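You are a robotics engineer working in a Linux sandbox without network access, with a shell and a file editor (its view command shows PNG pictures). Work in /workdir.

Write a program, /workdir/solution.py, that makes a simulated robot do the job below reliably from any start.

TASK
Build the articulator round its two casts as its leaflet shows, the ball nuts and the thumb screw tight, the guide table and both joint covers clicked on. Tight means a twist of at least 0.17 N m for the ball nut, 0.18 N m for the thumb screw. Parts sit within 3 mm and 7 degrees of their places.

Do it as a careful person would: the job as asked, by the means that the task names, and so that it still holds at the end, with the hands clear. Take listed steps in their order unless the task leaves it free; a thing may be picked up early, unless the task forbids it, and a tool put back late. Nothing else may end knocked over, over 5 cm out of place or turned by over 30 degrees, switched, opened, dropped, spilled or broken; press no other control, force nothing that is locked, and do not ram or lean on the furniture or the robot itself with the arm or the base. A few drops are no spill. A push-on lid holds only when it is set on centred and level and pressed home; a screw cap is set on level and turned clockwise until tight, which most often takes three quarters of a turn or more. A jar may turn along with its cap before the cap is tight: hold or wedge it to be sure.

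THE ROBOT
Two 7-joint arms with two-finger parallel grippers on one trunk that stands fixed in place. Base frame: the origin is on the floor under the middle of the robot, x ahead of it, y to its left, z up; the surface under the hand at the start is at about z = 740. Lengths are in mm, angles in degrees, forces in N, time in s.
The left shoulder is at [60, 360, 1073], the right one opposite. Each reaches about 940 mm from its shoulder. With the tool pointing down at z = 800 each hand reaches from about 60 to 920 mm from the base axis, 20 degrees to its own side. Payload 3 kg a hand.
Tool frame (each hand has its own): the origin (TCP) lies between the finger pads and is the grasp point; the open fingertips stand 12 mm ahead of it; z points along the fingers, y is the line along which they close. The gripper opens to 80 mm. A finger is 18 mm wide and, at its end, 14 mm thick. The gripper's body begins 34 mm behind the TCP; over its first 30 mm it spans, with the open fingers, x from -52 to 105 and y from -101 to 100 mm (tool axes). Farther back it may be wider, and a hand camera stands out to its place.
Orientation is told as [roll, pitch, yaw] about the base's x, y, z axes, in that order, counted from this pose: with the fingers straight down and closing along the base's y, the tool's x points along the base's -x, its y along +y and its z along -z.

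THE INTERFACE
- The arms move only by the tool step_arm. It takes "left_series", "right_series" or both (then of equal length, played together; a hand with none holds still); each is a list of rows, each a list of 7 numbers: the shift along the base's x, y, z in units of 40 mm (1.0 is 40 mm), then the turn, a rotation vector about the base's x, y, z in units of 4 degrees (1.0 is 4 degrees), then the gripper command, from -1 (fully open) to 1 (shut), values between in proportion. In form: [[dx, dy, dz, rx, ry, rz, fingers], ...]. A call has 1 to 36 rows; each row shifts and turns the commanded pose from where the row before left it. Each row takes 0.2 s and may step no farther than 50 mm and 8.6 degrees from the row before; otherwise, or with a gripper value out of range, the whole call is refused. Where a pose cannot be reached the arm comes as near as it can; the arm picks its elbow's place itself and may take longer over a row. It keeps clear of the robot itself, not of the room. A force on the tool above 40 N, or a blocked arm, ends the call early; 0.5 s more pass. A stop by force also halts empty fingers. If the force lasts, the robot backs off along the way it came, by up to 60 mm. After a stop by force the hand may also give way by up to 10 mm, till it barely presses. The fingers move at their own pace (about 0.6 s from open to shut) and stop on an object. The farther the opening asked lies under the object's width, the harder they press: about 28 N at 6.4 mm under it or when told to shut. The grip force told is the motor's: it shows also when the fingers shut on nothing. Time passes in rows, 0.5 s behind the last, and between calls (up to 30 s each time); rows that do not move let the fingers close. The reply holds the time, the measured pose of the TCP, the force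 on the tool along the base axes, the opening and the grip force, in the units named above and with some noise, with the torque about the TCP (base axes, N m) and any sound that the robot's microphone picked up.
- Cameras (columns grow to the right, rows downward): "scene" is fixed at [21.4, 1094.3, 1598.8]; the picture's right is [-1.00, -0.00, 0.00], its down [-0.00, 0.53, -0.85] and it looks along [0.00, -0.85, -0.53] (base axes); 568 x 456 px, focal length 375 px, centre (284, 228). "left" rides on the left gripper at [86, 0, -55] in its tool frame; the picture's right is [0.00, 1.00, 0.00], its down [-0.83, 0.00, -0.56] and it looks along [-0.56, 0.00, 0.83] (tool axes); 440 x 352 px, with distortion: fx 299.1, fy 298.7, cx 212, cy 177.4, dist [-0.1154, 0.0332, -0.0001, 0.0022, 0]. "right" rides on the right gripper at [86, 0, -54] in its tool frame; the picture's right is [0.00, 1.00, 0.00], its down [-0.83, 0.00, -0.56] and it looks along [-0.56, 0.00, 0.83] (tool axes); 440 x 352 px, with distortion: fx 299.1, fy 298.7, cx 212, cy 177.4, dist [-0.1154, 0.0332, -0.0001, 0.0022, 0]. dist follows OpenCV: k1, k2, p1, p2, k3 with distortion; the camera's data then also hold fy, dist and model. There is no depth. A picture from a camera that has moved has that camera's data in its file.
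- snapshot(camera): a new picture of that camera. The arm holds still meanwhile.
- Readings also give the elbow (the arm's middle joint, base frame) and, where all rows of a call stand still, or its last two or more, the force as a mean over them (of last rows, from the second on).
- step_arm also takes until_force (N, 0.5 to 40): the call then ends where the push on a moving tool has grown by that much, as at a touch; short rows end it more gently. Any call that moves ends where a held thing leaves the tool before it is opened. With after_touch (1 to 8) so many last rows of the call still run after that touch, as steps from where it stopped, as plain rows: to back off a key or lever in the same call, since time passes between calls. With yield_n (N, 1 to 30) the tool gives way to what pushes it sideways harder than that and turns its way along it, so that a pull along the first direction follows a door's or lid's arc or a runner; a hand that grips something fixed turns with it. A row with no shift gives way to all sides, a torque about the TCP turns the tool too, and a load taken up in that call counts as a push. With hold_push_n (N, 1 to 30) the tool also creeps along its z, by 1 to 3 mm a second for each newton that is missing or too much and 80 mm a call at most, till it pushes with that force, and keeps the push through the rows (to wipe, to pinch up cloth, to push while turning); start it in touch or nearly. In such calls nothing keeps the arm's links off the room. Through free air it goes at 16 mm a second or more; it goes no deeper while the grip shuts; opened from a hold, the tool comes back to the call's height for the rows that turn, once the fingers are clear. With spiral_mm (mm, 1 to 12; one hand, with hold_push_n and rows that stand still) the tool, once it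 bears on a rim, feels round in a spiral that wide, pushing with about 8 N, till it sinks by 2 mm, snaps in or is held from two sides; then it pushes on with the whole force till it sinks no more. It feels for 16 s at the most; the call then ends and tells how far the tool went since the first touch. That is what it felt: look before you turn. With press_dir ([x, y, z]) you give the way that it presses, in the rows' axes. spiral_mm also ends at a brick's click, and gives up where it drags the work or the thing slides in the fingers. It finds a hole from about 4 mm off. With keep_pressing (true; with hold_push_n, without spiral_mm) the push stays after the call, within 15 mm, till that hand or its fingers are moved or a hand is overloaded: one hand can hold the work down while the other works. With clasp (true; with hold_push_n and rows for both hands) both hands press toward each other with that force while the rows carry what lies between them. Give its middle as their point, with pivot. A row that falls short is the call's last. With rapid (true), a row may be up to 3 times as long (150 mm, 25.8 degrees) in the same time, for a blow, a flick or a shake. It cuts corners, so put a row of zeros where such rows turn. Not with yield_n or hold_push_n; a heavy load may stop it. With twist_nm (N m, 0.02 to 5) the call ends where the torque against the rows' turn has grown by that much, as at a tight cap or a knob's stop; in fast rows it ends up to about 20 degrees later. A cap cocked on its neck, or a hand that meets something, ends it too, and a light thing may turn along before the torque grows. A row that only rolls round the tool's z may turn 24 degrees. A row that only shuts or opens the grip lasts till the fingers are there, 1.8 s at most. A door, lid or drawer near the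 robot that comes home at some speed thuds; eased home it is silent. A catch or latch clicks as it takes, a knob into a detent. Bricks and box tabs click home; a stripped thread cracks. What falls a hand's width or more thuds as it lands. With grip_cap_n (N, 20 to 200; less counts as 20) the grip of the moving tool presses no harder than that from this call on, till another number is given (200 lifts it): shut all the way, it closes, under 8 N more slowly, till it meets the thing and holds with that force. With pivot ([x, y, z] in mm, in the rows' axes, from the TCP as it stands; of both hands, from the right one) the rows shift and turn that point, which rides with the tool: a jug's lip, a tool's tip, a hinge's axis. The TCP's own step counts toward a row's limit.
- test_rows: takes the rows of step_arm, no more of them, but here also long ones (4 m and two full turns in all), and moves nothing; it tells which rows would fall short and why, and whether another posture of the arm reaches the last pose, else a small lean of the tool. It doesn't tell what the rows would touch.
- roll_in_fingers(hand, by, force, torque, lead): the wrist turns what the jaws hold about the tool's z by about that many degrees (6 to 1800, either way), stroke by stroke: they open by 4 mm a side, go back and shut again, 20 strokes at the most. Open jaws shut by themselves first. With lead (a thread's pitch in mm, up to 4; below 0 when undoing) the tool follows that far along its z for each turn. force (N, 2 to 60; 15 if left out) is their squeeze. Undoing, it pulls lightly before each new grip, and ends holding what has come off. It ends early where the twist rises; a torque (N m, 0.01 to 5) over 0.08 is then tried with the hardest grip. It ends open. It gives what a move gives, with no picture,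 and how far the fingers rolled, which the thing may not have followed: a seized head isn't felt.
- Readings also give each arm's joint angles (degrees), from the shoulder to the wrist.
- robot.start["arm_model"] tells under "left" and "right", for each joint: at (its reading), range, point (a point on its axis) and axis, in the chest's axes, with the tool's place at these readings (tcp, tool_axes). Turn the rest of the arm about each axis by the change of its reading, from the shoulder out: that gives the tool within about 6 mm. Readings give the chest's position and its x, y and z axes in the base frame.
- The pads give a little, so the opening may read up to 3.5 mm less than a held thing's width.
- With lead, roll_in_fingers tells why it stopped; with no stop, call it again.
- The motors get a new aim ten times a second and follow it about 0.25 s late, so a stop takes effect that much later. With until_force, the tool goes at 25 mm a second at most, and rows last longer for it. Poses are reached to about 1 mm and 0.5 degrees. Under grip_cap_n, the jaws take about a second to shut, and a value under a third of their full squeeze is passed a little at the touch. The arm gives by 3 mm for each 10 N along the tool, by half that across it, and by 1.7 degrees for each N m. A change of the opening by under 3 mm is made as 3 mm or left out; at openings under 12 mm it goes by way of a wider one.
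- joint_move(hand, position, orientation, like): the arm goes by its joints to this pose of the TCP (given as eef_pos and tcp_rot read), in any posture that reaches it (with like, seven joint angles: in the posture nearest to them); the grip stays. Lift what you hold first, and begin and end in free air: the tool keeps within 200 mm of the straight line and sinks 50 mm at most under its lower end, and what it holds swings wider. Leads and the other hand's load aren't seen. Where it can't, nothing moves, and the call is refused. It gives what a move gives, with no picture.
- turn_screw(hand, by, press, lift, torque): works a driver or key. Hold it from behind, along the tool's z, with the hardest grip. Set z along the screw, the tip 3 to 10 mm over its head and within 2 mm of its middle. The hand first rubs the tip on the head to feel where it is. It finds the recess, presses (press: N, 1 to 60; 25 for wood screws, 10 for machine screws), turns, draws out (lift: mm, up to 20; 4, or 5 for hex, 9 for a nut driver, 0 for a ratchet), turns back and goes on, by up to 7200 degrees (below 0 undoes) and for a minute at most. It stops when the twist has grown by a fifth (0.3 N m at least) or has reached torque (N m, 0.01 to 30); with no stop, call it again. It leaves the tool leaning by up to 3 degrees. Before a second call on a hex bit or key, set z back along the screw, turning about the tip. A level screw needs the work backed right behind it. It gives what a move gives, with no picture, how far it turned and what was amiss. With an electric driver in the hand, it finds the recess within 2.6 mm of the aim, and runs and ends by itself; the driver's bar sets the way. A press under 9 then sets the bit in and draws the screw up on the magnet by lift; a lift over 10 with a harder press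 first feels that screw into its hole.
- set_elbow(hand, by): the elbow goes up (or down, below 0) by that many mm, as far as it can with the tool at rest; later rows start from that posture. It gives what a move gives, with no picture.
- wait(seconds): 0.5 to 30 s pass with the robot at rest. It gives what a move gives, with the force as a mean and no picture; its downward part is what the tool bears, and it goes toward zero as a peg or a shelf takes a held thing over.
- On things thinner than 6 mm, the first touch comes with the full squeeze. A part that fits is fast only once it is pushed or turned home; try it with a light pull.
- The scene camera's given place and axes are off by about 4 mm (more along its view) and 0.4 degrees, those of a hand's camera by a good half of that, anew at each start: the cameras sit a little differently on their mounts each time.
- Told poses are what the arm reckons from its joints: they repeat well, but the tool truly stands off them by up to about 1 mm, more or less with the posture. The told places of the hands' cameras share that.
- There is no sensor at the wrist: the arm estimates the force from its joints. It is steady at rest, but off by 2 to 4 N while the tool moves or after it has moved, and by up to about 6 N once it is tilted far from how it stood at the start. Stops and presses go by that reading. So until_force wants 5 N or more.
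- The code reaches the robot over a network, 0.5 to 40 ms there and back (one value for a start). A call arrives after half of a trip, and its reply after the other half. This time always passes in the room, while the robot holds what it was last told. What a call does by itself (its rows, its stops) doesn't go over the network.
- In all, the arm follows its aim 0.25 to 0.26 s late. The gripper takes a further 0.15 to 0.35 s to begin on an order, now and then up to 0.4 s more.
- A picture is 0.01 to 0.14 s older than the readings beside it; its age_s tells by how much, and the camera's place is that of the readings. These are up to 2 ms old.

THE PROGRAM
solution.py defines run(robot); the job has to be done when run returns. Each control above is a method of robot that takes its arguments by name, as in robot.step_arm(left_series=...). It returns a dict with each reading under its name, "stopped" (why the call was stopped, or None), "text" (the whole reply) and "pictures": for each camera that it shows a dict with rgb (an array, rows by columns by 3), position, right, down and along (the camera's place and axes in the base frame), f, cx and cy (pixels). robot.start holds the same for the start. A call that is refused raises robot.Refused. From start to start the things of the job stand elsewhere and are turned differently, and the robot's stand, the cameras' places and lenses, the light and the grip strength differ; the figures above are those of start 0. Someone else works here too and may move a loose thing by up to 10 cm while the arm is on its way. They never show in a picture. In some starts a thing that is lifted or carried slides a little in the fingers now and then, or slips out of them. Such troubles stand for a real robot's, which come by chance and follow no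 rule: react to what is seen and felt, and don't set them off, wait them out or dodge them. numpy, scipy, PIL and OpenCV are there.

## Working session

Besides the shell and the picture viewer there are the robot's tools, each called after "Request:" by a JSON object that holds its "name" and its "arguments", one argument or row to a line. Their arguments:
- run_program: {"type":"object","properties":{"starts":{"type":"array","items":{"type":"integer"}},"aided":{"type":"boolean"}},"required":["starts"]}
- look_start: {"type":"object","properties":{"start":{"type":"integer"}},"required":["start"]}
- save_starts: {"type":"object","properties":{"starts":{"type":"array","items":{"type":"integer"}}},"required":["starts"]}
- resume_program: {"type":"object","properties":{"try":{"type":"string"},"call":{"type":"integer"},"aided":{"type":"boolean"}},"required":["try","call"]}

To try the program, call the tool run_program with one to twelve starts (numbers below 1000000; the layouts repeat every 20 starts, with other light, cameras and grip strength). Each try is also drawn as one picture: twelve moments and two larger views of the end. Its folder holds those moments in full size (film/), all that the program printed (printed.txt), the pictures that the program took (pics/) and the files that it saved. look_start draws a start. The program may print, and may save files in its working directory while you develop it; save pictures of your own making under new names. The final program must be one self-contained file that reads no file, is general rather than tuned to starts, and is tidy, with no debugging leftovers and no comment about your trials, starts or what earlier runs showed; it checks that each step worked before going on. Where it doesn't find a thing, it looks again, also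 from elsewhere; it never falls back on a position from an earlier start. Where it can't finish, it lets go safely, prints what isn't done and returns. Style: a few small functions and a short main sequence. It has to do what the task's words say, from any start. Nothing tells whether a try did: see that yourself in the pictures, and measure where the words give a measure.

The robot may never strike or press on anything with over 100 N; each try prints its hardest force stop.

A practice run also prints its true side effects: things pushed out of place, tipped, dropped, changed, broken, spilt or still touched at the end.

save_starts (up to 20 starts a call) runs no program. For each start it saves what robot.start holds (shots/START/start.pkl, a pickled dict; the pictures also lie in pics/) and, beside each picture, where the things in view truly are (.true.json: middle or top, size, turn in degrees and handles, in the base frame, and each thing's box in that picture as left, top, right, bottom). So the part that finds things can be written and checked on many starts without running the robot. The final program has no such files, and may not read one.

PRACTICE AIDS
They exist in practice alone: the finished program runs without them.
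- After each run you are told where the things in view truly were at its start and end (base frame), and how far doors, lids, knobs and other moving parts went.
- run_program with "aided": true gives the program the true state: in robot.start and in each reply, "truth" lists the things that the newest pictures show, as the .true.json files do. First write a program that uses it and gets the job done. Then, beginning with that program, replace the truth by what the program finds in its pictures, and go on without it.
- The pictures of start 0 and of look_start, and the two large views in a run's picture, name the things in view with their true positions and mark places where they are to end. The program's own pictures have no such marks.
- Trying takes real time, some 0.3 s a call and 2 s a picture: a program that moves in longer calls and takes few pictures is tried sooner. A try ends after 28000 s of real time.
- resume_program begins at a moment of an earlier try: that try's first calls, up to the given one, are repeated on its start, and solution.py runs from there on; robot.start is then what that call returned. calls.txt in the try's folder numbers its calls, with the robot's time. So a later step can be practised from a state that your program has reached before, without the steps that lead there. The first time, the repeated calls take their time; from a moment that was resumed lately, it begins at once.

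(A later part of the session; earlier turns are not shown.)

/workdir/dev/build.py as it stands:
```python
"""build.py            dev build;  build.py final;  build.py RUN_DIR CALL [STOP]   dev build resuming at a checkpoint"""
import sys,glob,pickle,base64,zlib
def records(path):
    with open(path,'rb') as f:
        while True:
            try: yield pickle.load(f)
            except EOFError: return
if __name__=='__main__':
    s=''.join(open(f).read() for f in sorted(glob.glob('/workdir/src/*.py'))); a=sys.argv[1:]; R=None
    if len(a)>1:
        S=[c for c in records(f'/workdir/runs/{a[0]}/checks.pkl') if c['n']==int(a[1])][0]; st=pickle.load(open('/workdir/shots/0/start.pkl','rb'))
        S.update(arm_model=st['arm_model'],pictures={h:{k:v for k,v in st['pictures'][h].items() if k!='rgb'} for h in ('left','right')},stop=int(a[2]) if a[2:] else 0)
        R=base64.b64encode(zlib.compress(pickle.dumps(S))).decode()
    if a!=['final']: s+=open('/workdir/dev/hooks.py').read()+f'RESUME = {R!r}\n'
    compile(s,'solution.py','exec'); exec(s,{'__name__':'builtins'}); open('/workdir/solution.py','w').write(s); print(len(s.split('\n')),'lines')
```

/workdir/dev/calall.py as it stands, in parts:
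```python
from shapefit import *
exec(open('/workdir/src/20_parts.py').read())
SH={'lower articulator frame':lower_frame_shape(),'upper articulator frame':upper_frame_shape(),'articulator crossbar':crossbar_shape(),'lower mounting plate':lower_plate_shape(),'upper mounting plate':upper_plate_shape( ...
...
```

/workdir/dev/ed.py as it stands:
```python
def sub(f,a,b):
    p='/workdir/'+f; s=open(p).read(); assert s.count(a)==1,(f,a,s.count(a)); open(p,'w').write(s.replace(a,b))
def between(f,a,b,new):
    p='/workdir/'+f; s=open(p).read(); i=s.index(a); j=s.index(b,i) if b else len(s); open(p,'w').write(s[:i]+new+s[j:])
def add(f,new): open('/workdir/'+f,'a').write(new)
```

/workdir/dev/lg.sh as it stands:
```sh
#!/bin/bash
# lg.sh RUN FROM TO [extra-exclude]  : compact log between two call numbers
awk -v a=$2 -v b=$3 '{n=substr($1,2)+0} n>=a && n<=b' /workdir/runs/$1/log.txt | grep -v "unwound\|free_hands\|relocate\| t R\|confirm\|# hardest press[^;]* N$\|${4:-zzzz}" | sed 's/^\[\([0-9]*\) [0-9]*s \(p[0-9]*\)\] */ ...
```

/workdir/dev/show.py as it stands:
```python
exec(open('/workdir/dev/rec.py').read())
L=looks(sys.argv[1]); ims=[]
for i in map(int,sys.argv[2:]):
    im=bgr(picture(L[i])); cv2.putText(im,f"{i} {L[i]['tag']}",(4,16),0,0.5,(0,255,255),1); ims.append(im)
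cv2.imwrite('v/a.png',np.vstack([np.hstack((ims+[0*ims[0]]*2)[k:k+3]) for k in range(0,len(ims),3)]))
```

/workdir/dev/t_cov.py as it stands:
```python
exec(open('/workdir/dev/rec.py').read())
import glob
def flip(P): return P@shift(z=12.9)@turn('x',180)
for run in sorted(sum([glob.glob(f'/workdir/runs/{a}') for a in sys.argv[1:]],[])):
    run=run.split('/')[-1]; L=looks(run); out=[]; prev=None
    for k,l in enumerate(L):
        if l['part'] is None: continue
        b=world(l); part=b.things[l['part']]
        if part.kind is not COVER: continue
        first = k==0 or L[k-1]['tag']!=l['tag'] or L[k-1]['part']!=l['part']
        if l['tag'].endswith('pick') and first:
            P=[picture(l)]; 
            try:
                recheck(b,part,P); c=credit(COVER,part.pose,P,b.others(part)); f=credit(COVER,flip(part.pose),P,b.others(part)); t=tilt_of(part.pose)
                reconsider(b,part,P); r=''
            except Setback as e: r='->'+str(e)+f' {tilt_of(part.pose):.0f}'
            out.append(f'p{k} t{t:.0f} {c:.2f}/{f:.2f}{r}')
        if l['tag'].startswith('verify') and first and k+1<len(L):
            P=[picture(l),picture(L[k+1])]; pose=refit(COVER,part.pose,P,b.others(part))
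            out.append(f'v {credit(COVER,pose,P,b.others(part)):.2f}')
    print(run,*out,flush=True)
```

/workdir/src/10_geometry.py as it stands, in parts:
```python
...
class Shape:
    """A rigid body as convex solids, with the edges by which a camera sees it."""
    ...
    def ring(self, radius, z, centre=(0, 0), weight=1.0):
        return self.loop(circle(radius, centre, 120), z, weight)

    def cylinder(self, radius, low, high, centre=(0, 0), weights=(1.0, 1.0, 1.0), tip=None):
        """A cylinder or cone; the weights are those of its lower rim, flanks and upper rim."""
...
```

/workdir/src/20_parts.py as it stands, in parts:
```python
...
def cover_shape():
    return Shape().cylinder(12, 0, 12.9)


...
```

```bash
cd /workdir; dev/lg.sh 039_start243 80 400 | head -50; OMP_NUM_THREADS=1 python3 dev/show.py 039_start243 40 43 44 47 49 50
```

```text
81 p32 frame right 0.53 [578.6 -76.3 740.] yaw -86.1 tilt 0.0 TRUE d[0.8 -0.2 0.] yaw 0 tilt 0
81 p32 verify c0.61 [0.2 -0.1 -0.] yaw -8.6 tilt 0.0 TRUE d[0.3 0.2 0.7] yaw 0 tilt 0
81 p32 ==== joint cover real 190
81 p32 put_aside
81 p32 pick right lean 180 at [0. -0. -0.5] room 10.0 44
83 p33 recheck1 c0.49 [433.9 -94.5 752.9] yaw -95.8 tilt 180.0 TRUE d[0.1 0.5 0.5] yaw 0 tilt 0
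85 p34 recheck2 c0.29 [434. -94.4 752.9] yaw -55.9 tilt 180.0 TRUE d[0. 0.4 0.5] yaw 0 tilt 0
87 p35 picked w 24.1 32.2 off [0.2 0. -0.4] yaw 0.0 tilt 0.0
87 p35 hand_over
90 p36 regard 0.55 was 0.49 d [-0. -0. -0.2] [0. 0. 0.] w 24.1 TRUE d[-0.1 -0.6 -0.2] yaw 0 tilt 90
102 p39 regard 0.49 was 0.43 d [-0. 0. 0.5] [-0. 0. -0.] w 24.1 TRUE d[0.7 -0. -0.3] yaw 0 tilt 180
104 p39 down [0.4 0.6 0.9] F [-0.3 1.7 2.1]
116 p43 find joint cover 0.37 [394.6 -44.2 751.6] yaw 9.7 tilt 6.7
116 p43 ==== joint cover real 270
116 p43 put_aside
116 p43 pick right lean 0 at [0. 0. 14.5] room 10.0 44
118 p44 recheck1 c0.20 [395.9 -44.8 751.6] yaw 9.8 tilt 6.7 
120 p45 recheck2 c0.10 [395.9 -44.8 751.6] yaw 9.8 tilt 6.7 
120 p45 !! Joint cover: the joint cover is not where it lay.
132 p49 find joint cover 0.40 [394.9 -44.4 740.] yaw 3.9 tilt 0.0
132 p49 put_aside
132 p49 pick left lean 0 at [0. -0. 14.5] room 10.0 44
134 p50 recheck1 c0.40 [395.3 -44.9 740.] yaw 3.9 tilt 0.0 
136 p51 recheck2 c0.26 [395.4 -44.9 740.] yaw 3.9 tilt 0.0 
138 p52 picked w 23.9 32.1 off [0.1 -0. -0.1] yaw 0.0 tilt 0.0
140 p53 regard 0.55 was 0.54 d [-0. 0. -0.1] [0. 0. -0.] w 23.9 TRUE d[0.2 0.8 0.4] yaw 0 tilt 180
142 p53 down [0. -0.5 -0.1] F [0.2 0.4 0.5]
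145 p53 end real 321
```

View /workdir/v/a.png

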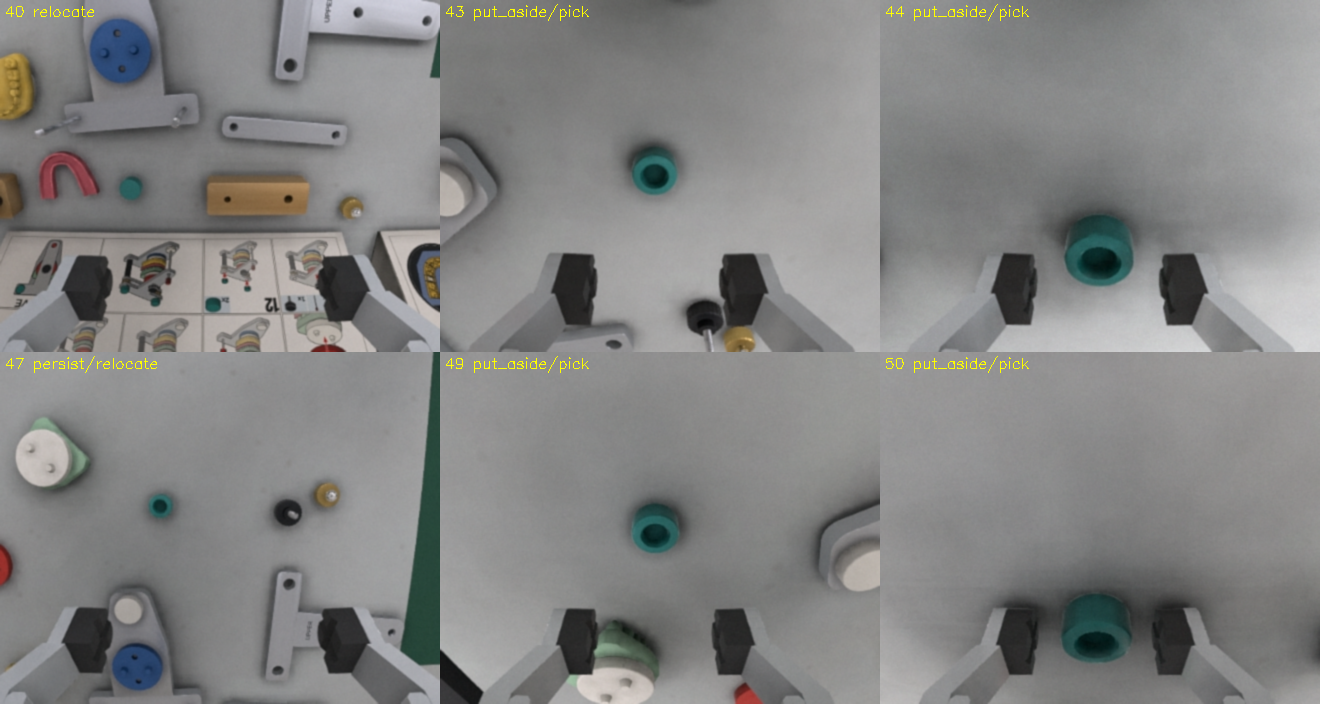

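```bash
cd /workdir && grep -n "def ring" -A6 src/10_geometry.py; cat dev/t_rel.py; python3 - <<'EOF'
exec(open('/workdir/dev/ed.py').read())
sub('src/20_parts.py',"return Shape().cylinder(12, 0, 12.9)","return Shape().cylinder(12, 0, 12.9).ring(7, 0)")
EOF
export OMP_NUM_THREADS=1; python3 dev/t_cov.py '039_*' '038_start20*' & python3 dev/t_rel.py 039_start205 039_start243; wait
```

```text
155:    def ring(self, radius, z, centre=(0, 0), weight=1.0):
156-        return self.loop(circle(radius, centre, 120), z, weight)
157-
158-    def cylinder(self, radius, low, high, centre=(0, 0), weights=(1.0, 1.0, 1.0), tip=None):
159-        """A cylinder or cone; the weights are those of its lower rim, flanks and upper rim."""
160-        tip = tip or radius
161-        self.ring(radius, low, centre, weights[0]).ring(tip, high, centre, weights[2])
"""Replays every relocation of the given runs and compares with the truth."""
exec(open('/workdir/dev/rec.py').read())
for run in sys.argv[1:]:
    L=looks(run); i=0
    while i<len(L):
        j=i
        while j<len(L) and L[j]['tag'].endswith('relocate'): j+=1
        if j>i:
            b=world(L[i]); part=b.things[L[i]['part']]; P=[picture(l) for l in L[i:j]]; t0=time.time()
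            ok=b.search(around(part,P),part); T=dict(truth=[t for l in L[i:j] for t in l['truth']])
            print(run,i,part.kind.name,ok,f'c{credit(part.kind,part.pose,best_views(P,part.centre),b.others(part)):.2f}',fmt(part.pose),true_of(T,part.kind,part.pose),f'{time.time()-t0:.0f}s',flush=True)
        i=j+1
038_start201 p219 t0 0.46/0.19 v 0.55 p225 t0 0.45/0.18 v 0.59
038_start205 p232 t0 0.51/0.20 v 0.48 p238 t0 0.47/0.19 v 0.46
038_start207 p215 t0 0.52/0.20 v 0.38 p221 t0 0.47/0.18 v 0.34
039_start205 p43 t180 0.18/0.44->it lies otherwise than it seemed 0 p54 t0 0.20/0.40->it lies otherwise than it seemed 180
039_start243 p32 t180 0.19/0.48->it lies otherwise than it seemed 0 p43 t7 0.20/0.08 p49 t0 0.20/0.38->it lies otherwise than it seemed 180
039_start205 30 guide table True c0.48 [621.5 -75.8 746.3] yaw -87 tilt 1 TRUE d[ 2.6 -0.   3.4] yaw 0.0 tilt 0 14s
039_start205 50 joint cover True c0.61 [394.5 117.7 752.9] yaw 101 tilt 180 TRUE d[-0.5  3.3  0.5] yaw 0.0 tilt 180 1s
039_start243 39 joint cover True c0.40 [394.9 -44.4 752.9] yaw -175 tilt 180 TRUE d[329.1 -37.6   0.5] yaw 0.0 tilt 0 6s
039_start243 45 joint cover True c0.43 [395.1 -44.4 752.9] yaw -56 tilt 180 TRUE d[328.9 -37.6   0.6] yaw 0.0 tilt 0 6s
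```

```bash
cd /workdir && python3 dev/build.py
```

```text
1926 lines
```

Request:
{"name": "run_program", "arguments": {
  "starts": [205,243,207,155,208,209,210,211,212,214,215,216],
  "aided": true
}}

```text
start 205: the program ran to its end; ended at 1304 s after 799 calls; force stops 0; side effects: none; picture: runs/040_start205/film.png
truly, at the start (base frame, mm): lower articulator frame middle [687.0, -75.0, 791.0], turned -89.0 degrees; articulator pillar middle [815.0, -268.0, 799.0], turned -97.0 degrees; articulator pillar middle [810.0, -318.0, 799.0], turned -97.0 degrees; articulator crossbar middle [770.0, 95.0, 745.0], turned -90.0 degrees; lower mounting plate middle [543.0, -188.0, 747.0], turned -47.0 degrees; mounted lower cast middle [706.0, -209.0, 757.0], turned 149.0 degrees; wax bite record middle [830.0, -175.0, 744.0], turned -168.0 degrees; mounted upper cast middle [695.0, -339.0, 759.0], turned -85.0 degrees; upper mounting plate middle [520.0, -304.0, 745.0], turned 105.0 degrees; upper articulator frame middle [652.0, 127.0, 745.0], turned -96.0 degrees; incisal pin middle [804.0, -366.0, 804.0], turned -97.0 degrees; ball nut middle [393.0, 18.0, 752.0], turned -53.0 degrees; ball nut middle [479.0, 26.0, 752.0], turned 101.0 degrees; incisal guide table middle [831.0, -103.0, 749.0], turned -138.0 degrees; thumb screw middle [833.0, 221.0, 758.0], turned 93.0 degrees; joint cover middle [401.0, 84.0, 747.0], turned 95.0 degrees
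truly, at the end (base frame, mm): lower articulator frame middle [683.0, -65.0, 791.0], turned -98.0 degrees; articulator pillar middle [742.0, -129.0, 790.0], turned -51.0 degrees; articulator crossbar middle [750.0, -74.0, 828.0], turned -98.0 degrees; mounted upper cast middle [690.0, -66.0, 821.0], turned -98.0 degrees; upper mounting plate middle [691.0, -66.0, 840.0], turned 82.0 degrees; upper articulator frame middle [684.0, -65.0, 849.0], turned -98.0 degrees; incisal pin middle [619.0, -56.0, 827.0], turned -75.0 degrees; ball nut middle [742.0, -129.0, 845.0], turned -113.0 degrees; incisal guide table middle [619.0, -56.0, 758.0], turned -94.0 degrees; thumb screw middle [691.0, -66.0, 854.0], turned 178.0 degrees; joint cover middle [758.0, -21.0, 862.0], turned 66.0 degrees; joint cover middle [742.0, -129.0, 862.0], turned -29.0 degrees; lower flask half middle [595.0, -553.0, 755.0], turned -90.0 degrees; flask clamp base middle [650.0, -705.0, 771.0], turned -90.0 degrees; bridge mould middle [595.0, -450.0, 753.0], turned -90.0 degrees; lower flask half middle [682.0, -553.0, 755.0], turned -90.0 degrees
Wax bite: the wax bite is not where it lay.
Wax bite: it does not sit in its place.
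Crossbar: it does not come to rest in its place.
The articulator is built.

start 243: the program ran to its end; ended at 1163 s after 692 calls; force stops 0; side effects: none; picture: runs/040_start243/film.png
truly, at the start (base frame, mm): lower articulator frame middle [573.0, -76.0, 791.0], turned -86.0 degrees; articulator pillar middle [731.0, -237.0, 799.0], turned -90.0 degrees; articulator pillar middle [731.0, -287.0, 799.0], turned -90.0 degrees; articulator crossbar middle [659.0, 88.0, 745.0], turned -94.0 degrees; lower mounting plate middle [616.0, -311.0, 747.0], turned 50.0 degrees; mounted lower cast middle [612.0, -205.0, 757.0], turned 103.0 degrees; wax bite record middle [709.0, -159.0, 744.0], turned -84.0 degrees; mounted upper cast middle [346.0, -159.0, 759.0], turned 44.0 degrees; upper mounting plate middle [463.0, -254.0, 745.0], turned 74.0 degrees; upper articulator frame middle [542.0, 158.0, 745.0], turned 176.0 degrees; incisal pin middle [730.0, -336.0, 804.0], turned -90.0 degrees; ball nut middle [751.0, 176.0, 752.0], turned -134.0 degrees; incisal guide table middle [731.0, -184.0, 755.0], turned 140.0 degrees; joint cover middle [724.0, -82.0, 747.0], turned -116.0 degrees; bridge mould middle [582.0, -400.0, 753.0], turned -90.0 degrees; numbered cast base middle [690.0, 340.0, 757.0], turned -90.0 degrees
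truly, at the end (base frame, mm): lower articulator frame middle [597.0, -53.0, 791.0], turned -108.0 degrees; articulator pillar middle [645.0, -125.0, 790.0], turned -55.0 degrees; articulator pillar middle [678.0, -21.0, 790.0], turned -96.0 degrees; articulator crossbar middle [662.0, -73.0, 828.0], turned -108.0 degrees; lower mounting plate middle [605.0, -55.0, 764.0], turned 72.0 degrees; mounted lower cast middle [604.0, -55.0, 783.0], turned -107.0 degrees; wax bite record middle [604.0, -55.0, 801.0], turned -107.0 degrees; mounted upper cast middle [605.0, -55.0, 821.0], turned -109.0 degrees; upper mounting plate middle [605.0, -56.0, 840.0], turned 70.0 degrees; upper articulator frame middle [598.0, -53.0, 849.0], turned -108.0 degrees; incisal pin middle [536.0, -34.0, 827.0], turned -69.0 degrees; ball nut middle [645.0, -126.0, 845.0], turned 113.0 degrees; ball nut middle [678.0, -21.0, 845.0], turned 125.0 degrees; incisal guide table middle [536.0, -33.0, 758.0], turned 31.0 degrees; thumb screw middle [605.0, -56.0, 854.0], turned -81.0 degrees; joint cover middle [645.0, -126.0, 862.0], turned -47.0 degrees
The articulator is built.

start 207: the program ran to its end; ended at 1374 s after 691 calls; force stops 0; side effects: none; picture: runs/040_start207/film.png
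truly, at the start (base frame, mm): lower articulator frame middle [581.0, -40.0, 791.0], turned -88.0 degrees; articulator pillar middle [719.0, -206.0, 799.0], turned -91.0 degrees; articulator pillar middle [718.0, -256.0, 799.0], turned -91.0 degrees; articulator crossbar middle [671.0, 166.0, 745.0], turned -88.0 degrees; lower mounting plate middle [361.0, -41.0, 747.0], turned 118.0 degrees; mounted lower cast middle [501.0, -204.0, 757.0], turned 32.0 degrees; wax bite record middle [713.0, -131.0, 744.0], turned -84.0 degrees; mounted upper cast middle [408.0, -351.0, 759.0], turned -58.0 degrees; upper mounting plate middle [619.0, -213.0, 745.0], turned -137.0 degrees; upper articulator frame middle [551.0, 143.0, 745.0], turned -92.0 degrees; incisal pin middle [717.0, -304.0, 804.0], turned -91.0 degrees; ball nut middle [348.0, 178.0, 752.0], turned 3.0 degrees; ball nut middle [349.0, 87.0, 752.0], turned 176.0 degrees; incisal guide table middle [726.0, -103.0, 755.0], turned -41.0 degrees; thumb screw middle [583.0, 191.0, 758.0], turned 96.0 degrees; joint cover middle [479.0, 230.0, 747.0], turned -83.0 degrees
truly, at the end (base frame, mm): lower articulator frame middle [582.0, -42.0, 791.0], turned -90.0 degrees; articulator pillar middle [649.0, 13.0, 790.0], turned -66.0 degrees; articulator pillar middle [649.0, -97.0, 790.0], turned -47.0 degrees; articulator crossbar middle [649.0, -42.0, 828.0], turned -90.0 degrees; lower mounting plate middle [590.0, -42.0, 764.0], turned 90.0 degrees; mounted lower cast middle [590.0, -42.0, 783.0], turned -90.0 degrees; wax bite record middle [589.0, -42.0, 801.0], turned -91.0 degrees; mounted upper cast middle [590.0, -42.0, 821.0], turned -91.0 degrees; upper mounting plate middle [592.0, -42.0,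 840.0], turned -91.0 degrees; upper articulator frame middle [455.0, -7.0, 759.0], turned -95.0 degrees; incisal pin middle [539.0, -16.0, 761.0], turned -5.0 degrees; ball nut middle [649.0, 13.0, 845.0], turned -47.0 degrees; ball nut middle [649.0, -97.0, 845.0], turned 146.0 degrees; thumb screw middle [380.0, 181.0, 758.0], turned 108.0 degrees; joint cover middle [479.0, 230.0, 747.0], turned -83.0 degrees; joint cover middle [434.0, -119.0, 747.0], turned -110.0 degrees
Guide table: the guide table is not where it lay.
Incisal pin: it does not sit in its place.
Incisal pin: it does not come to rest in its place.
Setting the incisal pin down: it does not come to rest in its place.
Incisal pin: no hand can get at it.
Incisal pin: no hand can get at it.
Incisal pin: the hand met something on its way.
Incisal pin: no hand can get at it.
Stopped: gave up on the incisal pin.
Not done: incisal pin, thumb screw, joint cover, joint cover.

start 155: the program ran to its end; ended at 1525 s after 851 calls; force stops 0; side effects: none; picture: runs/040_start155/film.png
truly, at the start (base frame, mm): lower articulator frame middle [643.0, -119.0, 791.0], turned -89.0 degrees; articulator pillar middle [759.0, -327.0, 799.0], turned -83.0 degrees; articulator pillar middle [765.0, -377.0, 799.0], turned -83.0 degrees; articulator crossbar middle [719.0, 68.0, 745.0], turned -92.0 degrees; lower mounting plate middle [372.0, -199.0, 747.0], turned -47.0 degrees; mounted lower cast middle [669.0, -249.0, 757.0], turned 112.0 degrees; wax bite record middle [775.0, -227.0, 744.0], turned -83.0 degrees; mounted upper cast middle [643.0, -374.0, 759.0], turned 173.0 degrees; upper mounting plate middle [555.0, -354.0, 745.0], turned 90.0 degrees; upper articulator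 frame middle [603.0, 57.0, 745.0], turned -87.0 degrees; incisal pin middle [771.0, -425.0, 804.0], turned -83.0 degrees; ball nut middle [474.0, 110.0, 752.0], turned -162.0 degrees; ball nut middle [516.0, -63.0, 752.0], turned 3.0 degrees; incisal guide table middle [759.0, -139.0, 749.0], turned 177.0 degrees; thumb screw middle [469.0, -192.0, 758.0], turned -147.0 degrees; joint cover middle [485.0, -1.0, 747.0], turned 101.0 degrees
truly, at the end (base frame, mm): lower articulator frame middle [643.0, -117.0, 791.0], turned -93.0 degrees; articulator pillar middle [707.0, -176.0, 790.0], turned -27.0 degrees; articulator pillar middle [713.0, -66.0, 790.0], turned -76.0 degrees; articulator crossbar middle [710.0, -121.0, 828.0], turned -93.0 degrees; mounted upper cast middle [651.0, -116.0, 821.0], turned -96.0 degrees; upper mounting plate middle [652.0, -117.0, 840.0], turned 84.0 degrees; upper articulator frame middle [644.0, -117.0, 849.0], turned -93.0 degrees; incisal pin middle [579.0, -113.0, 827.0], turned -53.0 degrees; ball nut middle [707.0, -176.0, 845.0], turned -54.0 degrees; incisal guide table middle [578.0, -114.0, 758.0], turned -130.0 degrees; thumb screw middle [652.0, -117.0, 854.0], turned -138.0 degrees; joint cover middle [713.0, -65.0, 862.0], turned 95.0 degrees; joint cover middle [708.0, -175.0, 862.0], turned 102.0 degrees; lower flask half middle [545.0, -603.0, 755.0], turned -90.0 degrees; bridge mould middle [545.0, -500.0, 753.0], turned -90.0 degrees; flask clamp base middle [600.0, -755.0, 771.0], turned -90.0 degrees
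Thumb screw: the lower frame is not where it stood.
Joint cover: a move was refused (row 5 steps farther than a row can; nothing moved).
Joint cover: it has not clicked.
Joint cover: it has not clicked.
The articulator is built.

start 208: the program ran to its end; ended at 1249 s after 722 calls; force stops 0; side effects: none; picture: runs/040_start208/film.png
truly, at the start (base frame, mm): lower articulator frame middle [578.0, 10.0, 791.0], turned -90.0 degrees; articulator pillar middle [725.0, -170.0, 799.0], turned -90.0 degrees; articulator pillar middle [725.0, -220.0, 799.0], turned -90.0 degrees; articulator crossbar middle [672.0, 225.0, 745.0], turned -91.0 degrees; lower mounting plate middle [393.0, -47.0, 747.0], turned -34.0 degrees; mounted lower cast middle [558.0, -120.0, 757.0], turned 99.0 degrees; wax bite record middle [714.0, -23.0, 744.0], turned -119.0 degrees; mounted upper cast middle [567.0, -260.0, 759.0], turned 17.0 degrees; upper mounting plate middle [447.0, -231.0, 745.0], turned -49.0 degrees; upper articulator frame middle [540.0, 238.0, 745.0], turned -76.0 degrees; incisal pin middle [725.0, -269.0, 804.0], turned -90.0 degrees; ball nut middle [338.0, 93.0, 752.0], turned 16.0 degrees; ball nut middle [703.0, -108.0, 752.0], turned -79.0 degrees; incisal guide table middle [631.0, 270.0, 749.0], turned -120.0 degrees; thumb screw middle [475.0, 281.0, 758.0], turned -10.0 degrees; joint cover middle [603.0, 115.0, 747.0], turned 109.0 degrees
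truly, at the end (base frame, mm): lower articulator frame middle [581.0, 23.0, 791.0], turned -106.0 degrees; articulator pillar middle [661.0, 57.0, 790.0], turned -96.0 degrees; articulator pillar middle [630.0, -48.0, 790.0], turned -59.0 degrees; articulator crossbar middle [646.0, 4.0, 828.0], turned -106.0 degrees; lower mounting plate middle [588.0, 21.0, 764.0], turned -106.0 degrees; mounted lower cast middle [587.0, 20.0, 783.0], turned -104.0 degrees; wax bite record middle [586.0, 20.0, 801.0], turned -103.0 degrees; mounted upper cast middle [587.0, 20.0, 821.0], turned -103.0 degrees; upper mounting plate middle [588.0, 20.0, 840.0], turned -104.0 degrees; upper articulator frame middle [581.0, 22.0, 849.0], turned -106.0 degrees; incisal pin middle [518.0, 40.0, 827.0], turned -37.0 degrees; ball nut middle [661.0, 58.0, 845.0], turned 9.0 degrees; ball nut middle [631.0, -48.0, 845.0], turned -170.0 degrees; incisal guide table middle [519.0, 40.0, 758.0], turned -136.0 degrees; thumb screw middle [588.0, 20.0, 854.0], turned 88.0 degrees; joint cover middle [630.0, -49.0, 862.0], turned 127.0 degrees
Joint cover: the joint cover is not where it lay.
The articulator is built.

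start 209: the program ran to its end; ended at 1028 s after 580 calls; force stops 0; side effects: none; picture: runs/040_start209/film.png
truly, at the start (base frame, mm): lower articulator frame middle [577.0, -204.0, 791.0], turned -82.0 degrees; articulator pillar middle [725.0, -386.0, 799.0], turned -89.0 degrees; articulator pillar middle [726.0, -436.0, 799.0], turned -89.0 degrees; articulator crossbar middle [672.0, 4.0, 745.0], turned -92.0 degrees; lower mounting plate middle [315.0, -389.0, 747.0], turned 170.0 degrees; mounted lower cast middle [614.0, -334.0, 757.0], turned -9.0 degrees; wax bite record middle [419.0, -256.0, 744.0], turned 133.0 degrees; mounted upper cast middle [623.0, -453.0, 759.0], turned -54.0 degrees; upper mounting plate middle [517.0, -385.0, 745.0], turned 1.0 degrees; upper articulator frame middle [489.0, 99.0, 745.0], turned 162.0 degrees; incisal pin middle [727.0, -485.0, 804.0], turned -89.0 degrees; ball nut middle [441.0, -108.0, 752.0], turned 7.0 degrees; ball nut middle [371.0, -140.0, 752.0], turned -165.0 degrees; incisal guide table middle [555.0, -57.0, 749.0], turned 145.0 degrees; thumb screw middle [610.0, -119.0, 758.0], turned -87.0 degrees; joint cover middle [722.0, 86.0, 747.0], turned 97.0 degrees
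truly, at the end (base frame, mm): lower articulator frame middle [578.0, -204.0, 791.0], turned -84.0 degrees; articulator pillar middle [639.0, -142.0, 790.0], turned -74.0 degrees; articulator pillar middle [651.0, -251.0, 790.0], turned -135.0 degrees; articulator crossbar middle [645.0, -197.0, 828.0], turned -84.0 degrees; lower mounting plate middle [586.0, -203.0, 764.0], turned -84.0 degrees; mounted lower cast middle [586.0, -203.0, 783.0], turned -84.0 degrees; wax bite record middle [586.0, -203.0, 801.0], turned -83.0 degrees; mounted upper cast middle [587.0, -203.0, 821.0], turned -81.0 degrees; upper mounting plate middle [589.0, -203.0, 840.0], turned 99.0 degrees; upper articulator frame middle [469.0, -221.0, 764.0], turned -73.0 degrees; incisal pin middle [756.0, -485.0, 769.0], turned -100.0 degrees; ball nut middle [651.0, -252.0, 845.0], turned -27.0 degrees; ball nut middle [640.0, -142.0, 845.0], turned -161.0 degrees; joint cover middle [504.0, -52.0, 747.0], turned -112.0 degrees; screw rack middle [730.0, -90.0, 753.0], turned -90.0 degrees; articulator leaflet middle [872.0, -191.0, 873.0], turned -91.0 degrees
Crossbar: the crossbar is not where it lay.
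Incisal pin: it does not come to rest in its place.
Setting the incisal pin down: it does not come to rest in its place.
Incisal pin: no hand can get at it.
Incisal pin: no hand can get at it.
Incisal pin: the hand met something on its way.
Incisal pin: no hand can get at it.
Incisal pin: no hand can get at it.
Stopped: gave up on the incisal pin.
Not done: incisal pin, thumb screw, joint cover, joint cover.

start 210: the program ran to its end; ended at 1273 s after 765 calls; force stops 0; side effects: none; picture: runs/040_start210/film.png
truly, at the start (base frame, mm): lower articulator frame middle [601.0, -70.0, 791.0], turned -87.0 degrees; articulator pillar middle [714.0, -250.0, 799.0], turned -88.0 degrees; articulator pillar middle [716.0, -300.0, 799.0], turned -88.0 degrees; articulator crossbar middle [667.0, 96.0, 745.0], turned -85.0 degrees; lower mounting plate middle [397.0, -222.0, 747.0], turned -28.0 degrees; mounted lower cast middle [638.0, -260.0, 757.0], turned -77.0 degrees; wax bite record middle [463.0, -79.0, 744.0], turned -2.0 degrees; mounted upper cast middle [525.0, -363.0, 759.0], turned -32.0 degrees; upper mounting plate middle [386.0, -323.0, 745.0], turned 108.0 degrees; upper articulator frame middle [548.0, 97.0, 745.0], turned -91.0 degrees; incisal pin middle [717.0, -349.0, 804.0], turned -88.0 degrees; ball nut middle [371.0, 63.0, 752.0], turned 138.0 degrees; ball nut middle [429.0, 4.0, 752.0], turned 87.0 degrees; incisal guide table middle [452.0, -138.0, 749.0], turned 111.0 degrees; thumb screw middle [542.0, 69.0, 764.0], turned -1.0 degrees; joint cover middle [756.0, 111.0, 747.0], turned 19.0 degrees
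truly, at the end (base frame, mm): lower articulator frame middle [638.0, -41.0, 791.0], turned -118.0 degrees; articulator pillar middle [723.0, -23.0, 790.0], turned -85.0 degrees; articulator pillar middle [672.0, -121.0, 790.0], turned -76.0 degrees; articulator crossbar middle [697.0, -72.0, 828.0], turned -118.0 degrees; lower mounting plate middle [645.0, -44.0, 764.0], turned -118.0 degrees; mounted lower cast middle [644.0, -45.0, 783.0], turned -118.0 degrees; wax bite record middle [644.0, -44.0, 801.0], turned -119.0 degrees; mounted upper cast middle [645.0, -45.0, 821.0], turned -121.0 degrees; upper mounting plate middle [646.0, -45.0, 840.0], turned 59.0 degrees; upper articulator frame middle [639.0, -41.0, 849.0], turned -118.0 degrees; incisal pin middle [581.0, -10.0, 827.0], turned -53.0 degrees; ball nut middle [723.0, -23.0, 845.0], turned 116.0 degrees; ball nut middle [672.0, -121.0, 845.0], turned 55.0 degrees; incisal guide table middle [581.0, -11.0, 758.0], turned 61.0 degrees; thumb screw middle [646.0, -45.0, 854.0], turned -134.0 degrees; joint cover middle [724.0, -23.0, 862.0], turned 38.0 degrees
Blue plate: the blue plate is not where it lay.
The articulator is built.

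start 211: the program ran to its end; ended at 1205 s after 748 calls; force stops 0; side effects: none; picture: runs/040_start211/film.png
truly, at the start (base frame, mm): lower articulator frame middle [576.0, -93.0, 791.0], turned -83.0 degrees; articulator pillar middle [731.0, -269.0, 799.0], turned -99.0 degrees; articulator pillar middle [723.0, -319.0, 799.0], turned -99.0 degrees; articulator crossbar middle [674.0, 104.0, 745.0], turned -90.0 degrees; lower mounting plate middle [589.0, -235.0, 747.0], turned -68.0 degrees; mounted lower cast middle [364.0, -79.0, 757.0], turned -88.0 degrees; wax bite record middle [729.0, -182.0, 744.0], turned -89.0 degrees; mounted upper cast middle [556.0, -340.0, 759.0], turned 81.0 degrees; upper mounting plate middle [440.0, -277.0, 745.0], turned -144.0 degrees; upper articulator frame middle [555.0, 105.0, 745.0], turned -86.0 degrees; incisal pin middle [715.0, -367.0, 804.0], turned -99.0 degrees; ball nut middle [425.0, 27.0, 752.0], turned 88.0 degrees; ball nut middle [392.0, 112.0, 752.0], turned 154.0 degrees; incisal guide table middle [535.0, 143.0, 749.0], turned 99.0 degrees; thumb screw middle [732.0, -137.0, 758.0], turned -71.0 degrees; joint cover middle [747.0, 179.0, 747.0], turned 146.0 degrees
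truly, at the end (base frame, mm): lower articulator frame middle [574.0, -91.0, 791.0], turned -88.0 degrees; articulator pillar middle [639.0, -33.0, 790.0], turned -68.0 degrees; articulator pillar middle [643.0, -143.0, 790.0], turned -36.0 degrees; articulator crossbar middle [641.0, -88.0, 828.0], turned -88.0 degrees; lower mounting plate middle [581.0, -91.0, 764.0], turned -88.0 degrees; mounted lower cast middle [581.0, -91.0, 783.0], turned -87.0 degrees; wax bite record middle [581.0, -92.0, 801.0], turned -88.0 degrees; mounted upper cast middle [581.0, -92.0, 821.0], turned -89.0 degrees; upper mounting plate middle [582.0, -92.0, 840.0], turned -90.0 degrees; upper articulator frame middle [575.0, -91.0, 849.0], turned -88.0 degrees; incisal pin middle [509.0, -94.0, 827.0], turned -63.0 degrees; ball nut middle [643.0, -143.0, 845.0], turned 60.0 degrees; ball nut middle [639.0, -34.0, 845.0], turned 135.0 degrees; incisal guide table middle [509.0, -93.0, 758.0], turned 49.0 degrees; thumb screw middle [582.0, -92.0, 854.0], turned 56.0 degrees; joint cover middle [643.0, -144.0, 862.0], turned 58.0 degrees
Upper frame: it does not come to rest in its place.
The articulator is built.

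start 212: the program ran to its end; ended at 1215 s after 743 calls; force stops 0; side effects: none; picture: runs/040_start212/film.png
truly, at the start (base frame, mm): lower articulator frame middle [572.0, -176.0, 791.0], turned -94.0 degrees; articulator pillar middle [701.0, -382.0, 799.0], turned -91.0 degrees; articulator pillar middle [700.0, -432.0, 799.0], turned -91.0 degrees; articulator crossbar middle [676.0, -11.0, 745.0], turned -87.0 degrees; lower mounting plate middle [498.0, -323.0, 747.0], turned -57.0 degrees; mounted lower cast middle [599.0, -313.0, 757.0], turned 91.0 degrees; wax bite record middle [727.0, -208.0, 744.0], turned -155.0 degrees; mounted upper cast middle [532.0, -459.0, 759.0], turned -10.0 degrees; upper mounting plate middle [358.0, -314.0, 745.0], turned -143.0 degrees; upper articulator frame middle [548.0, -10.0, 745.0], turned -90.0 degrees; incisal pin middle [699.0, -481.0, 804.0], turned -91.0 degrees; ball nut middle [406.0, 84.0, 752.0], turned 10.0 degrees; ball nut middle [689.0, -310.0, 752.0], turned 71.0 degrees; incisal guide table middle [690.0, 70.0, 749.0], turned 75.0 degrees; thumb screw middle [553.0, 143.0, 758.0], turned -175.0 degrees; joint cover middle [371.0, 10.0, 747.0], turned -132.0 degrees
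truly, at the end (base frame, mm): lower articulator frame middle [571.0, -174.0, 791.0], turned -99.0 degrees; articulator pillar middle [646.0, -130.0, 790.0], turned -63.0 degrees; articulator pillar middle [629.0, -238.0, 790.0], turned -58.0 degrees; articulator crossbar middle [638.0, -184.0, 828.0], turned -99.0 degrees; lower mounting plate middle [579.0, -175.0, 764.0], turned -100.0 degrees; mounted lower cast middle [578.0, -175.0, 783.0], turned -100.0 degrees; wax bite record middle [577.0, -175.0, 801.0], turned -101.0 degrees; mounted upper cast middle [577.0, -176.0, 821.0], turned -102.0 degrees; upper mounting plate middle [577.0, -176.0, 840.0], turned -104.0 degrees; upper articulator frame middle [572.0, -174.0, 849.0], turned -99.0 degrees; incisal pin middle [507.0, -164.0, 827.0], turned -59.0 degrees; ball nut middle [646.0, -130.0, 845.0], turned -32.0 degrees; ball nut middle [629.0, -239.0, 845.0], turned -100.0 degrees; incisal guide table middle [507.0, -164.0, 758.0], turned 35.0 degrees; thumb screw middle [577.0, -176.0, 854.0], turned -145.0 degrees; joint cover middle [646.0, -130.0, 862.0], turned -119.0 degrees
Ball nut: stopped in row 6 (right hand): the held thing left the tool; the commanded pose is now the measured one.
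The articulator is built.

start 214: the program ran to its end; ended at 1299 s after 759 calls; force stops 0; side effects: none; picture: runs/040_start214/film.png
truly, at the start (base frame, mm): lower articulator frame middle [668.0, -34.0, 791.0], turned -90.0 degrees; articulator pillar middle [837.0, -212.0, 799.0], turned -89.0 degrees; articulator pillar middle [837.0, -262.0, 799.0], turned -89.0 degrees; articulator crossbar middle [770.0, 145.0, 745.0], turned -90.0 degrees; lower mounting plate middle [517.0, -153.0, 747.0], turned 1.0 degrees; mounted lower cast middle [537.0, 51.0, 757.0], turned 96.0 degrees; wax bite record middle [657.0, -187.0, 744.0], turned -136.0 degrees; mounted upper cast middle [730.0, -292.0, 759.0], turned -78.0 degrees; upper mounting plate middle [489.0, -251.0, 745.0], turned 92.0 degrees; upper articulator frame middle [647.0, 185.0, 745.0], turned -92.0 degrees; incisal pin middle [838.0, -311.0, 804.0], turned -90.0 degrees; ball nut middle [844.0, 202.0, 752.0], turned -32.0 degrees; ball nut middle [809.0, -70.0, 752.0], turned 55.0 degrees; incisal guide table middle [744.0, 109.0, 749.0], turned -44.0 degrees; thumb screw middle [720.0, 226.0, 764.0], turned 133.0 degrees; joint cover middle [811.0, 147.0, 747.0], turned 3.0 degrees
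truly, at the end (base frame, mm): lower articulator frame middle [667.0, -29.0, 791.0], turned -90.0 degrees; articulator pillar middle [733.0, -84.0, 790.0], turned -138.0 degrees; articulator pillar middle [734.0, 25.0, 790.0], turned -67.0 degrees; articulator crossbar middle [734.0, -29.0, 828.0], turned -90.0 degrees; lower mounting plate middle [674.0, -29.0, 764.0], turned 89.0 degrees; mounted lower cast middle [673.0, -29.0, 783.0], turned -90.0 degrees; wax bite record middle [672.0, -29.0, 801.0], turned -91.0 degrees; mounted upper cast middle [672.0, -30.0, 821.0], turned -92.0 degrees; upper mounting plate middle [673.0, -29.0, 840.0], turned 88.0 degrees; upper articulator frame middle [667.0, -29.0, 849.0], turned -90.0 degrees; incisal pin middle [601.0, -29.0, 827.0], turned -67.0 degrees; ball nut middle [734.0, -84.0, 845.0], turned -126.0 degrees; ball nut middle [734.0, 26.0, 845.0], turned 88.0 degrees; incisal guide table middle [602.0, -29.0, 758.0], turned -28.0 degrees; thumb screw middle [673.0, -29.0, 854.0], turned -87.0 degrees; joint cover middle [734.0, 26.0, 862.0], turned -44.0 degrees
Ball nut: the ball nut is not where it lay.
The articulator is built.

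start 215: the program ran to its end; ended at 1122 s after 693 calls; force stops 0; side effects: none; picture: runs/040_start215/film.png
truly, at the start (base frame, mm): lower articulator frame middle [643.0, -119.0, 791.0], turned -89.0 degrees; articulator pillar middle [759.0, -327.0, 799.0], turned -83.0 degrees; articulator pillar middle [765.0, -377.0, 799.0], turned -83.0 degrees; articulator crossbar middle [719.0, 68.0, 745.0], turned -92.0 degrees; lower mounting plate middle [372.0, -199.0, 747.0], turned -47.0 degrees; mounted lower cast middle [669.0, -249.0, 757.0], turned 112.0 degrees; wax bite record middle [775.0, -227.0, 744.0], turned -83.0 degrees; mounted upper cast middle [643.0, -374.0, 759.0], turned 173.0 degrees; upper mounting plate middle [555.0, -354.0, 745.0], turned 90.0 degrees; upper articulator frame middle [603.0, 57.0, 745.0], turned -87.0 degrees; incisal pin middle [771.0, -425.0, 804.0], turned -83.0 degrees; ball nut middle [474.0, 110.0, 752.0], turned -162.0 degrees; ball nut middle [516.0, -63.0, 752.0], turned 3.0 degrees; incisal guide table middle [759.0, -139.0, 749.0], turned 177.0 degrees; thumb screw middle [469.0, -192.0, 758.0], turned -147.0 degrees; joint cover middle [485.0, -1.0, 747.0], turned 101.0 degrees
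truly, at the end (base frame, mm): lower articulator frame middle [654.0, -109.0, 791.0], turned -99.0 degrees; articulator pillar middle [728.0, -65.0, 790.0], turned -75.0 degrees; articulator pillar middle [712.0, -174.0, 790.0], turned -46.0 degrees; articulator crossbar middle [720.0, -119.0, 828.0], turned -99.0 degrees; mounted upper cast middle [660.0, -111.0, 821.0], turned -100.0 degrees; upper mounting plate middle [662.0, -111.0, 840.0], turned 79.0 degrees; upper articulator frame middle [655.0, -110.0, 849.0], turned -99.0 degrees; ball nut middle [712.0, -174.0, 845.0], turned -32.0 degrees; incisal guide table middle [590.0, -100.0, 758.0], turned -136.0 degrees; thumb screw middle [662.0, -111.0, 854.0], turned 164.0 degrees; joint cover middle [729.0, -65.0, 862.0], turned 77.0 degrees; joint cover middle [713.0, -174.0, 862.0], turned 126.0 degrees; lower flask half middle [545.0, -603.0, 755.0], turned -90.0 degrees; bridge mould middle [545.0, -500.0, 753.0], turned -90.0 degrees; flask clamp base middle [600.0, -755.0, 771.0], turned -90.0 degrees; lower flask half middle [632.0, -603.0, 755.0], turned -90.0 degrees
Joint cover: a move was refused (row 5 steps farther than a row can; nothing moved).
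The articulator is built.

start 216: the program ran to its end; ended at 1113 s after 599 calls; force stops 0; side effects: none; picture: runs/040_start216/film.png
truly, at the start (base frame, mm): lower articulator frame middle [608.0, -165.0, 791.0], turned -89.0 degrees; articulator pillar middle [718.0, -387.0, 799.0], turned -91.0 degrees; articulator pillar middle [717.0, -437.0, 799.0], turned -91.0 degrees; articulator crossbar middle [670.0, -5.0, 745.0], turned -90.0 degrees; lower mounting plate middle [372.0, -296.0, 747.0], turned 125.0 degrees; mounted lower cast middle [562.0, -331.0, 757.0], turned -91.0 degrees; wax bite record middle [730.0, -311.0, 744.0], turned -89.0 degrees; mounted upper cast middle [393.0, -191.0, 759.0], turned 149.0 degrees; upper mounting plate middle [483.0, -447.0, 745.0], turned -23.0 degrees; upper articulator frame middle [547.0, -10.0, 745.0], turned -90.0 degrees; incisal pin middle [715.0, -486.0, 804.0], turned -91.0 degrees; ball nut middle [722.0, 45.0, 752.0], turned 15.0 degrees; ball nut middle [470.0, -226.0, 752.0], turned -99.0 degrees; incisal guide table middle [658.0, -333.0, 749.0], turned 133.0 degrees; thumb screw middle [630.0, -450.0, 758.0], turned -51.0 degrees; joint cover middle [384.0, 8.0, 747.0], turned 138.0 degrees
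truly, at the end (base frame, mm): lower articulator frame middle [588.0, -109.0, 791.0], turned -130.0 degrees; articulator pillar middle [675.0, -110.0, 790.0], turned -121.0 degrees; articulator pillar middle [604.0, -195.0, 790.0], turned -85.0 degrees; articulator crossbar middle [640.0, -152.0, 828.0], turned 50.0 degrees; lower mounting plate middle [594.0, -114.0, 764.0], turned 50.0 degrees; mounted lower cast middle [594.0, -114.0, 783.0], turned -129.0 degrees; wax bite record middle [593.0, -114.0, 801.0], turned -129.0 degrees; mounted upper cast middle [593.0, -114.0, 821.0], turned -128.0 degrees; upper mounting plate middle [594.0, -115.0, 840.0], turned 52.0 degrees; upper articulator frame middle [548.0, -9.0, 745.0], turned -89.0 degrees; incisal pin middle [715.0, -486.0, 804.0], turned -91.0 degrees; ball nut middle [605.0, -195.0, 845.0], turned 49.0 degrees; ball nut middle [675.0, -111.0, 845.0], turned -155.0 degrees; incisal guide table middle [539.0, -68.0, 758.0], turned 58.0 degrees; thumb screw middle [630.0, -450.0, 758.0], turned -51.0 degrees; joint cover middle [384.0, 8.0, 747.0], turned 138.0 degrees
Upper frame: no hand can get at it.
Upper frame: no hand can get at it.
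Upper frame: no hand can get at it.
Upper frame: no hand can get at it.
Upper frame: no hand can get at it.
Upper frame: no hand can get at it.
Stopped: gave up on the upper frame.
Not done: upper frame, incisal pin, thumb screw, joint cover, joint cover.
```

```bash
cd /workdir
n=$(grep -n "==== incisal pin" runs/040_start207/log.txt | tail -1 | sed 's/.*\[\([0-9]*\) .*/\1/'); dev/lg.sh 040_start207 $((n-3)) $((n+75)) | head -40; echo; n=$(grep -n "==== incisal pin" runs/040_start209/log.txt | tail -1 | sed 's/.*\[\([0-9]*\) .*/\1/'); dev/lg.sh 040_start209 $((n-3)) $((n+50)) | head -24
```

```text
505 p151 frame right 0.55 [588.5 -43. 740.] yaw -90.2 tilt 0.0 TRUE d[0.9 1. 0.] yaw 0 tilt 0
505 p151 verify c0.54 [-0.4 -0.5 -0.] yaw 0.1 tilt 0.0 TRUE d[0.5 1. -0.2] yaw 0 tilt 0
505 p151 stack yaws [-90.0, 0, 2, 3, 4, 4]
505 p151 ==== incisal pin real 1833
505 p151 pick right lean 0 at [-0. 0. 114.] room 10.2 35
507 p152 recheck1 c0.47 [715.3 -303.6 744.] yaw 16.9 tilt 0.0 TRUE d[1.7 -0.4 0.4] yaw 0 tilt 1
509 p153 recheck2 c0.35 [715.4 -303.7 744.] yaw 16.9 tilt 0.0 TRUE d[1.6 -0.3 0.4] yaw 0 tilt 1
511 p154 picked w 14.4 22.9 off [0.1 -0. 0.] yaw 0.0 tilt 0.0
513 p155 regard 0.39 was 0.38 d [0. 0. -0.1] [0. -0. -0.] w 14.4 TRUE d[2. -0.6 0.5] yaw 0 tilt 1
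515 p155 down [0.2 0.9 0.3] F [0.4 -0.4 2.]
522 p157 frame right 0.48 [588.3 -43.3 740.] yaw -90.2 tilt 0.0 TRUE d[1.1 1.2 0.] yaw 0 tilt 0
522 p157 verify c0.35 [-2.7 -0.2 0.] yaw 18.0 tilt 0.0 TRUE d[0.7 0.1 0.5] yaw 0 tilt 2
522 p157 !! Incisal pin: it does not sit in its place.
539 p163 find incisal pin 0.44 [518.9 -44.2 764.9] yaw -1.0 tilt 1.9
543 p165 frame left 0.49 [588.4 -42.3 740.] yaw -90.2 tilt 0.0 TRUE d[1. 0.3 0.] yaw 0 tilt 0
543 p165 pick left lean 0 at [0. 0. 114.] room 10.1 35
545 p166 recheck1 c0.44 [519.3 -44.6 764.9] yaw -1.0 tilt 1.9 TRUE d[-1.3 -0.1 2.6] yaw 0 tilt 2
547 p167 recheck2 c0.43 [518.5 -46.8 767.6] yaw -1.0 tilt 3.8 TRUE d[-0.4 -0. -0.1] yaw 0 tilt 2
550 p168 picked w 14.4 23.4 off [0.1 -0. 0.3] yaw 0.0 tilt 0.0
552 p169 regard 0.63 was 0.62 d [0. -0. -0.1] [-0. -0. -0.] w 14.1 TRUE d[-0.2 1.4 0.6] yaw 0 tilt 2
567 p169 !! Incisal pin: it does not come to rest in its place.
570 p170 regard 0.33 was 0.29 d [0. -0. 0.2] [-0. -0. -0.] w 14.4 TRUE d[-4.3 1.4 -0.1] yaw 0 tilt 5
577 p170 !! Setting the incisal pin down: it does not come to rest in its place.

492 p151 frame right 0.63 [585.1 -203.1 740.] yaw -84.1 tilt 0.0 TRUE d[0.2 -0.1 0.] yaw 0 tilt 0
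492 p151 verify c0.61 [-0.7 -0.1 -0.] yaw -0.2 tilt 0.0 TRUE d[0.7 0.8 -0.2] yaw 0 tilt 0
492 p151 stack yaws [-84.0, 0, 0, 2, 4, 4]
492 p151 ==== incisal pin real 1682
492 p151 pick right lean 0 at [0. 0. 114.] room 10.2 35
494 p152 recheck1 c0.51 [726.3 -483.8 744.] yaw 3.4 tilt 0.0 TRUE d[0.7 -1.2 0.4] yaw 0 tilt 1
496 p153 recheck2 c0.31 [726.3 -483.7 744.] yaw 3.4 tilt 0.0 TRUE d[0.7 -1.3 0.4] yaw 0 tilt 1
498 p154 picked w 14.8 34.9 off [-0. -0. 0.1] yaw 0.0 tilt 0.0
500 p155 regard 0.34 was 0.33 d [0. -0. -0.2] [-0. -0. -0.] w 14.4 TRUE d[1.5 -0.3 0.3] yaw 0 tilt 2
507 p155 !! Incisal pin: it does not come to rest in its place.
510 p156 regard 0.39 was 0.38 d [0. 0. 0.3] [0. 0. -0.] w 14.1 TRUE d[-12. -6.9 2.] yaw 0 tilt 16
512 p156 !! Setting the incisal pin down: it does not come to rest in its place.
519 p158 find incisal pin 0.39 [697.1 -495.7 743.7] yaw 101.5 tilt 88.0
523 p160 frame right 0.55 [585.1 -203. 740.] yaw -84.0 tilt 0.0 TRUE d[0.3 -0.2 0.] yaw 0 tilt 0
523 p160 put_aside
523 p160 !! Incisal pin: no hand can get at it.
530 p162 find incisal pin 0.41 [697. -496.2 743.7] yaw 101.8 tilt 88.0
534 p164 frame right 0.54 [585.3 -203.1 740.] yaw -84.0 tilt 0.0 TRUE d[0.1 -0.2 0.] yaw -0 tilt 0
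534 p164 put_aside
534 p164 !! Incisal pin: no hand can get at it.
541 p166 find incisal pin 0.35 [697.2 -493.9 743.7] yaw 100.4 tilt 88.0
```

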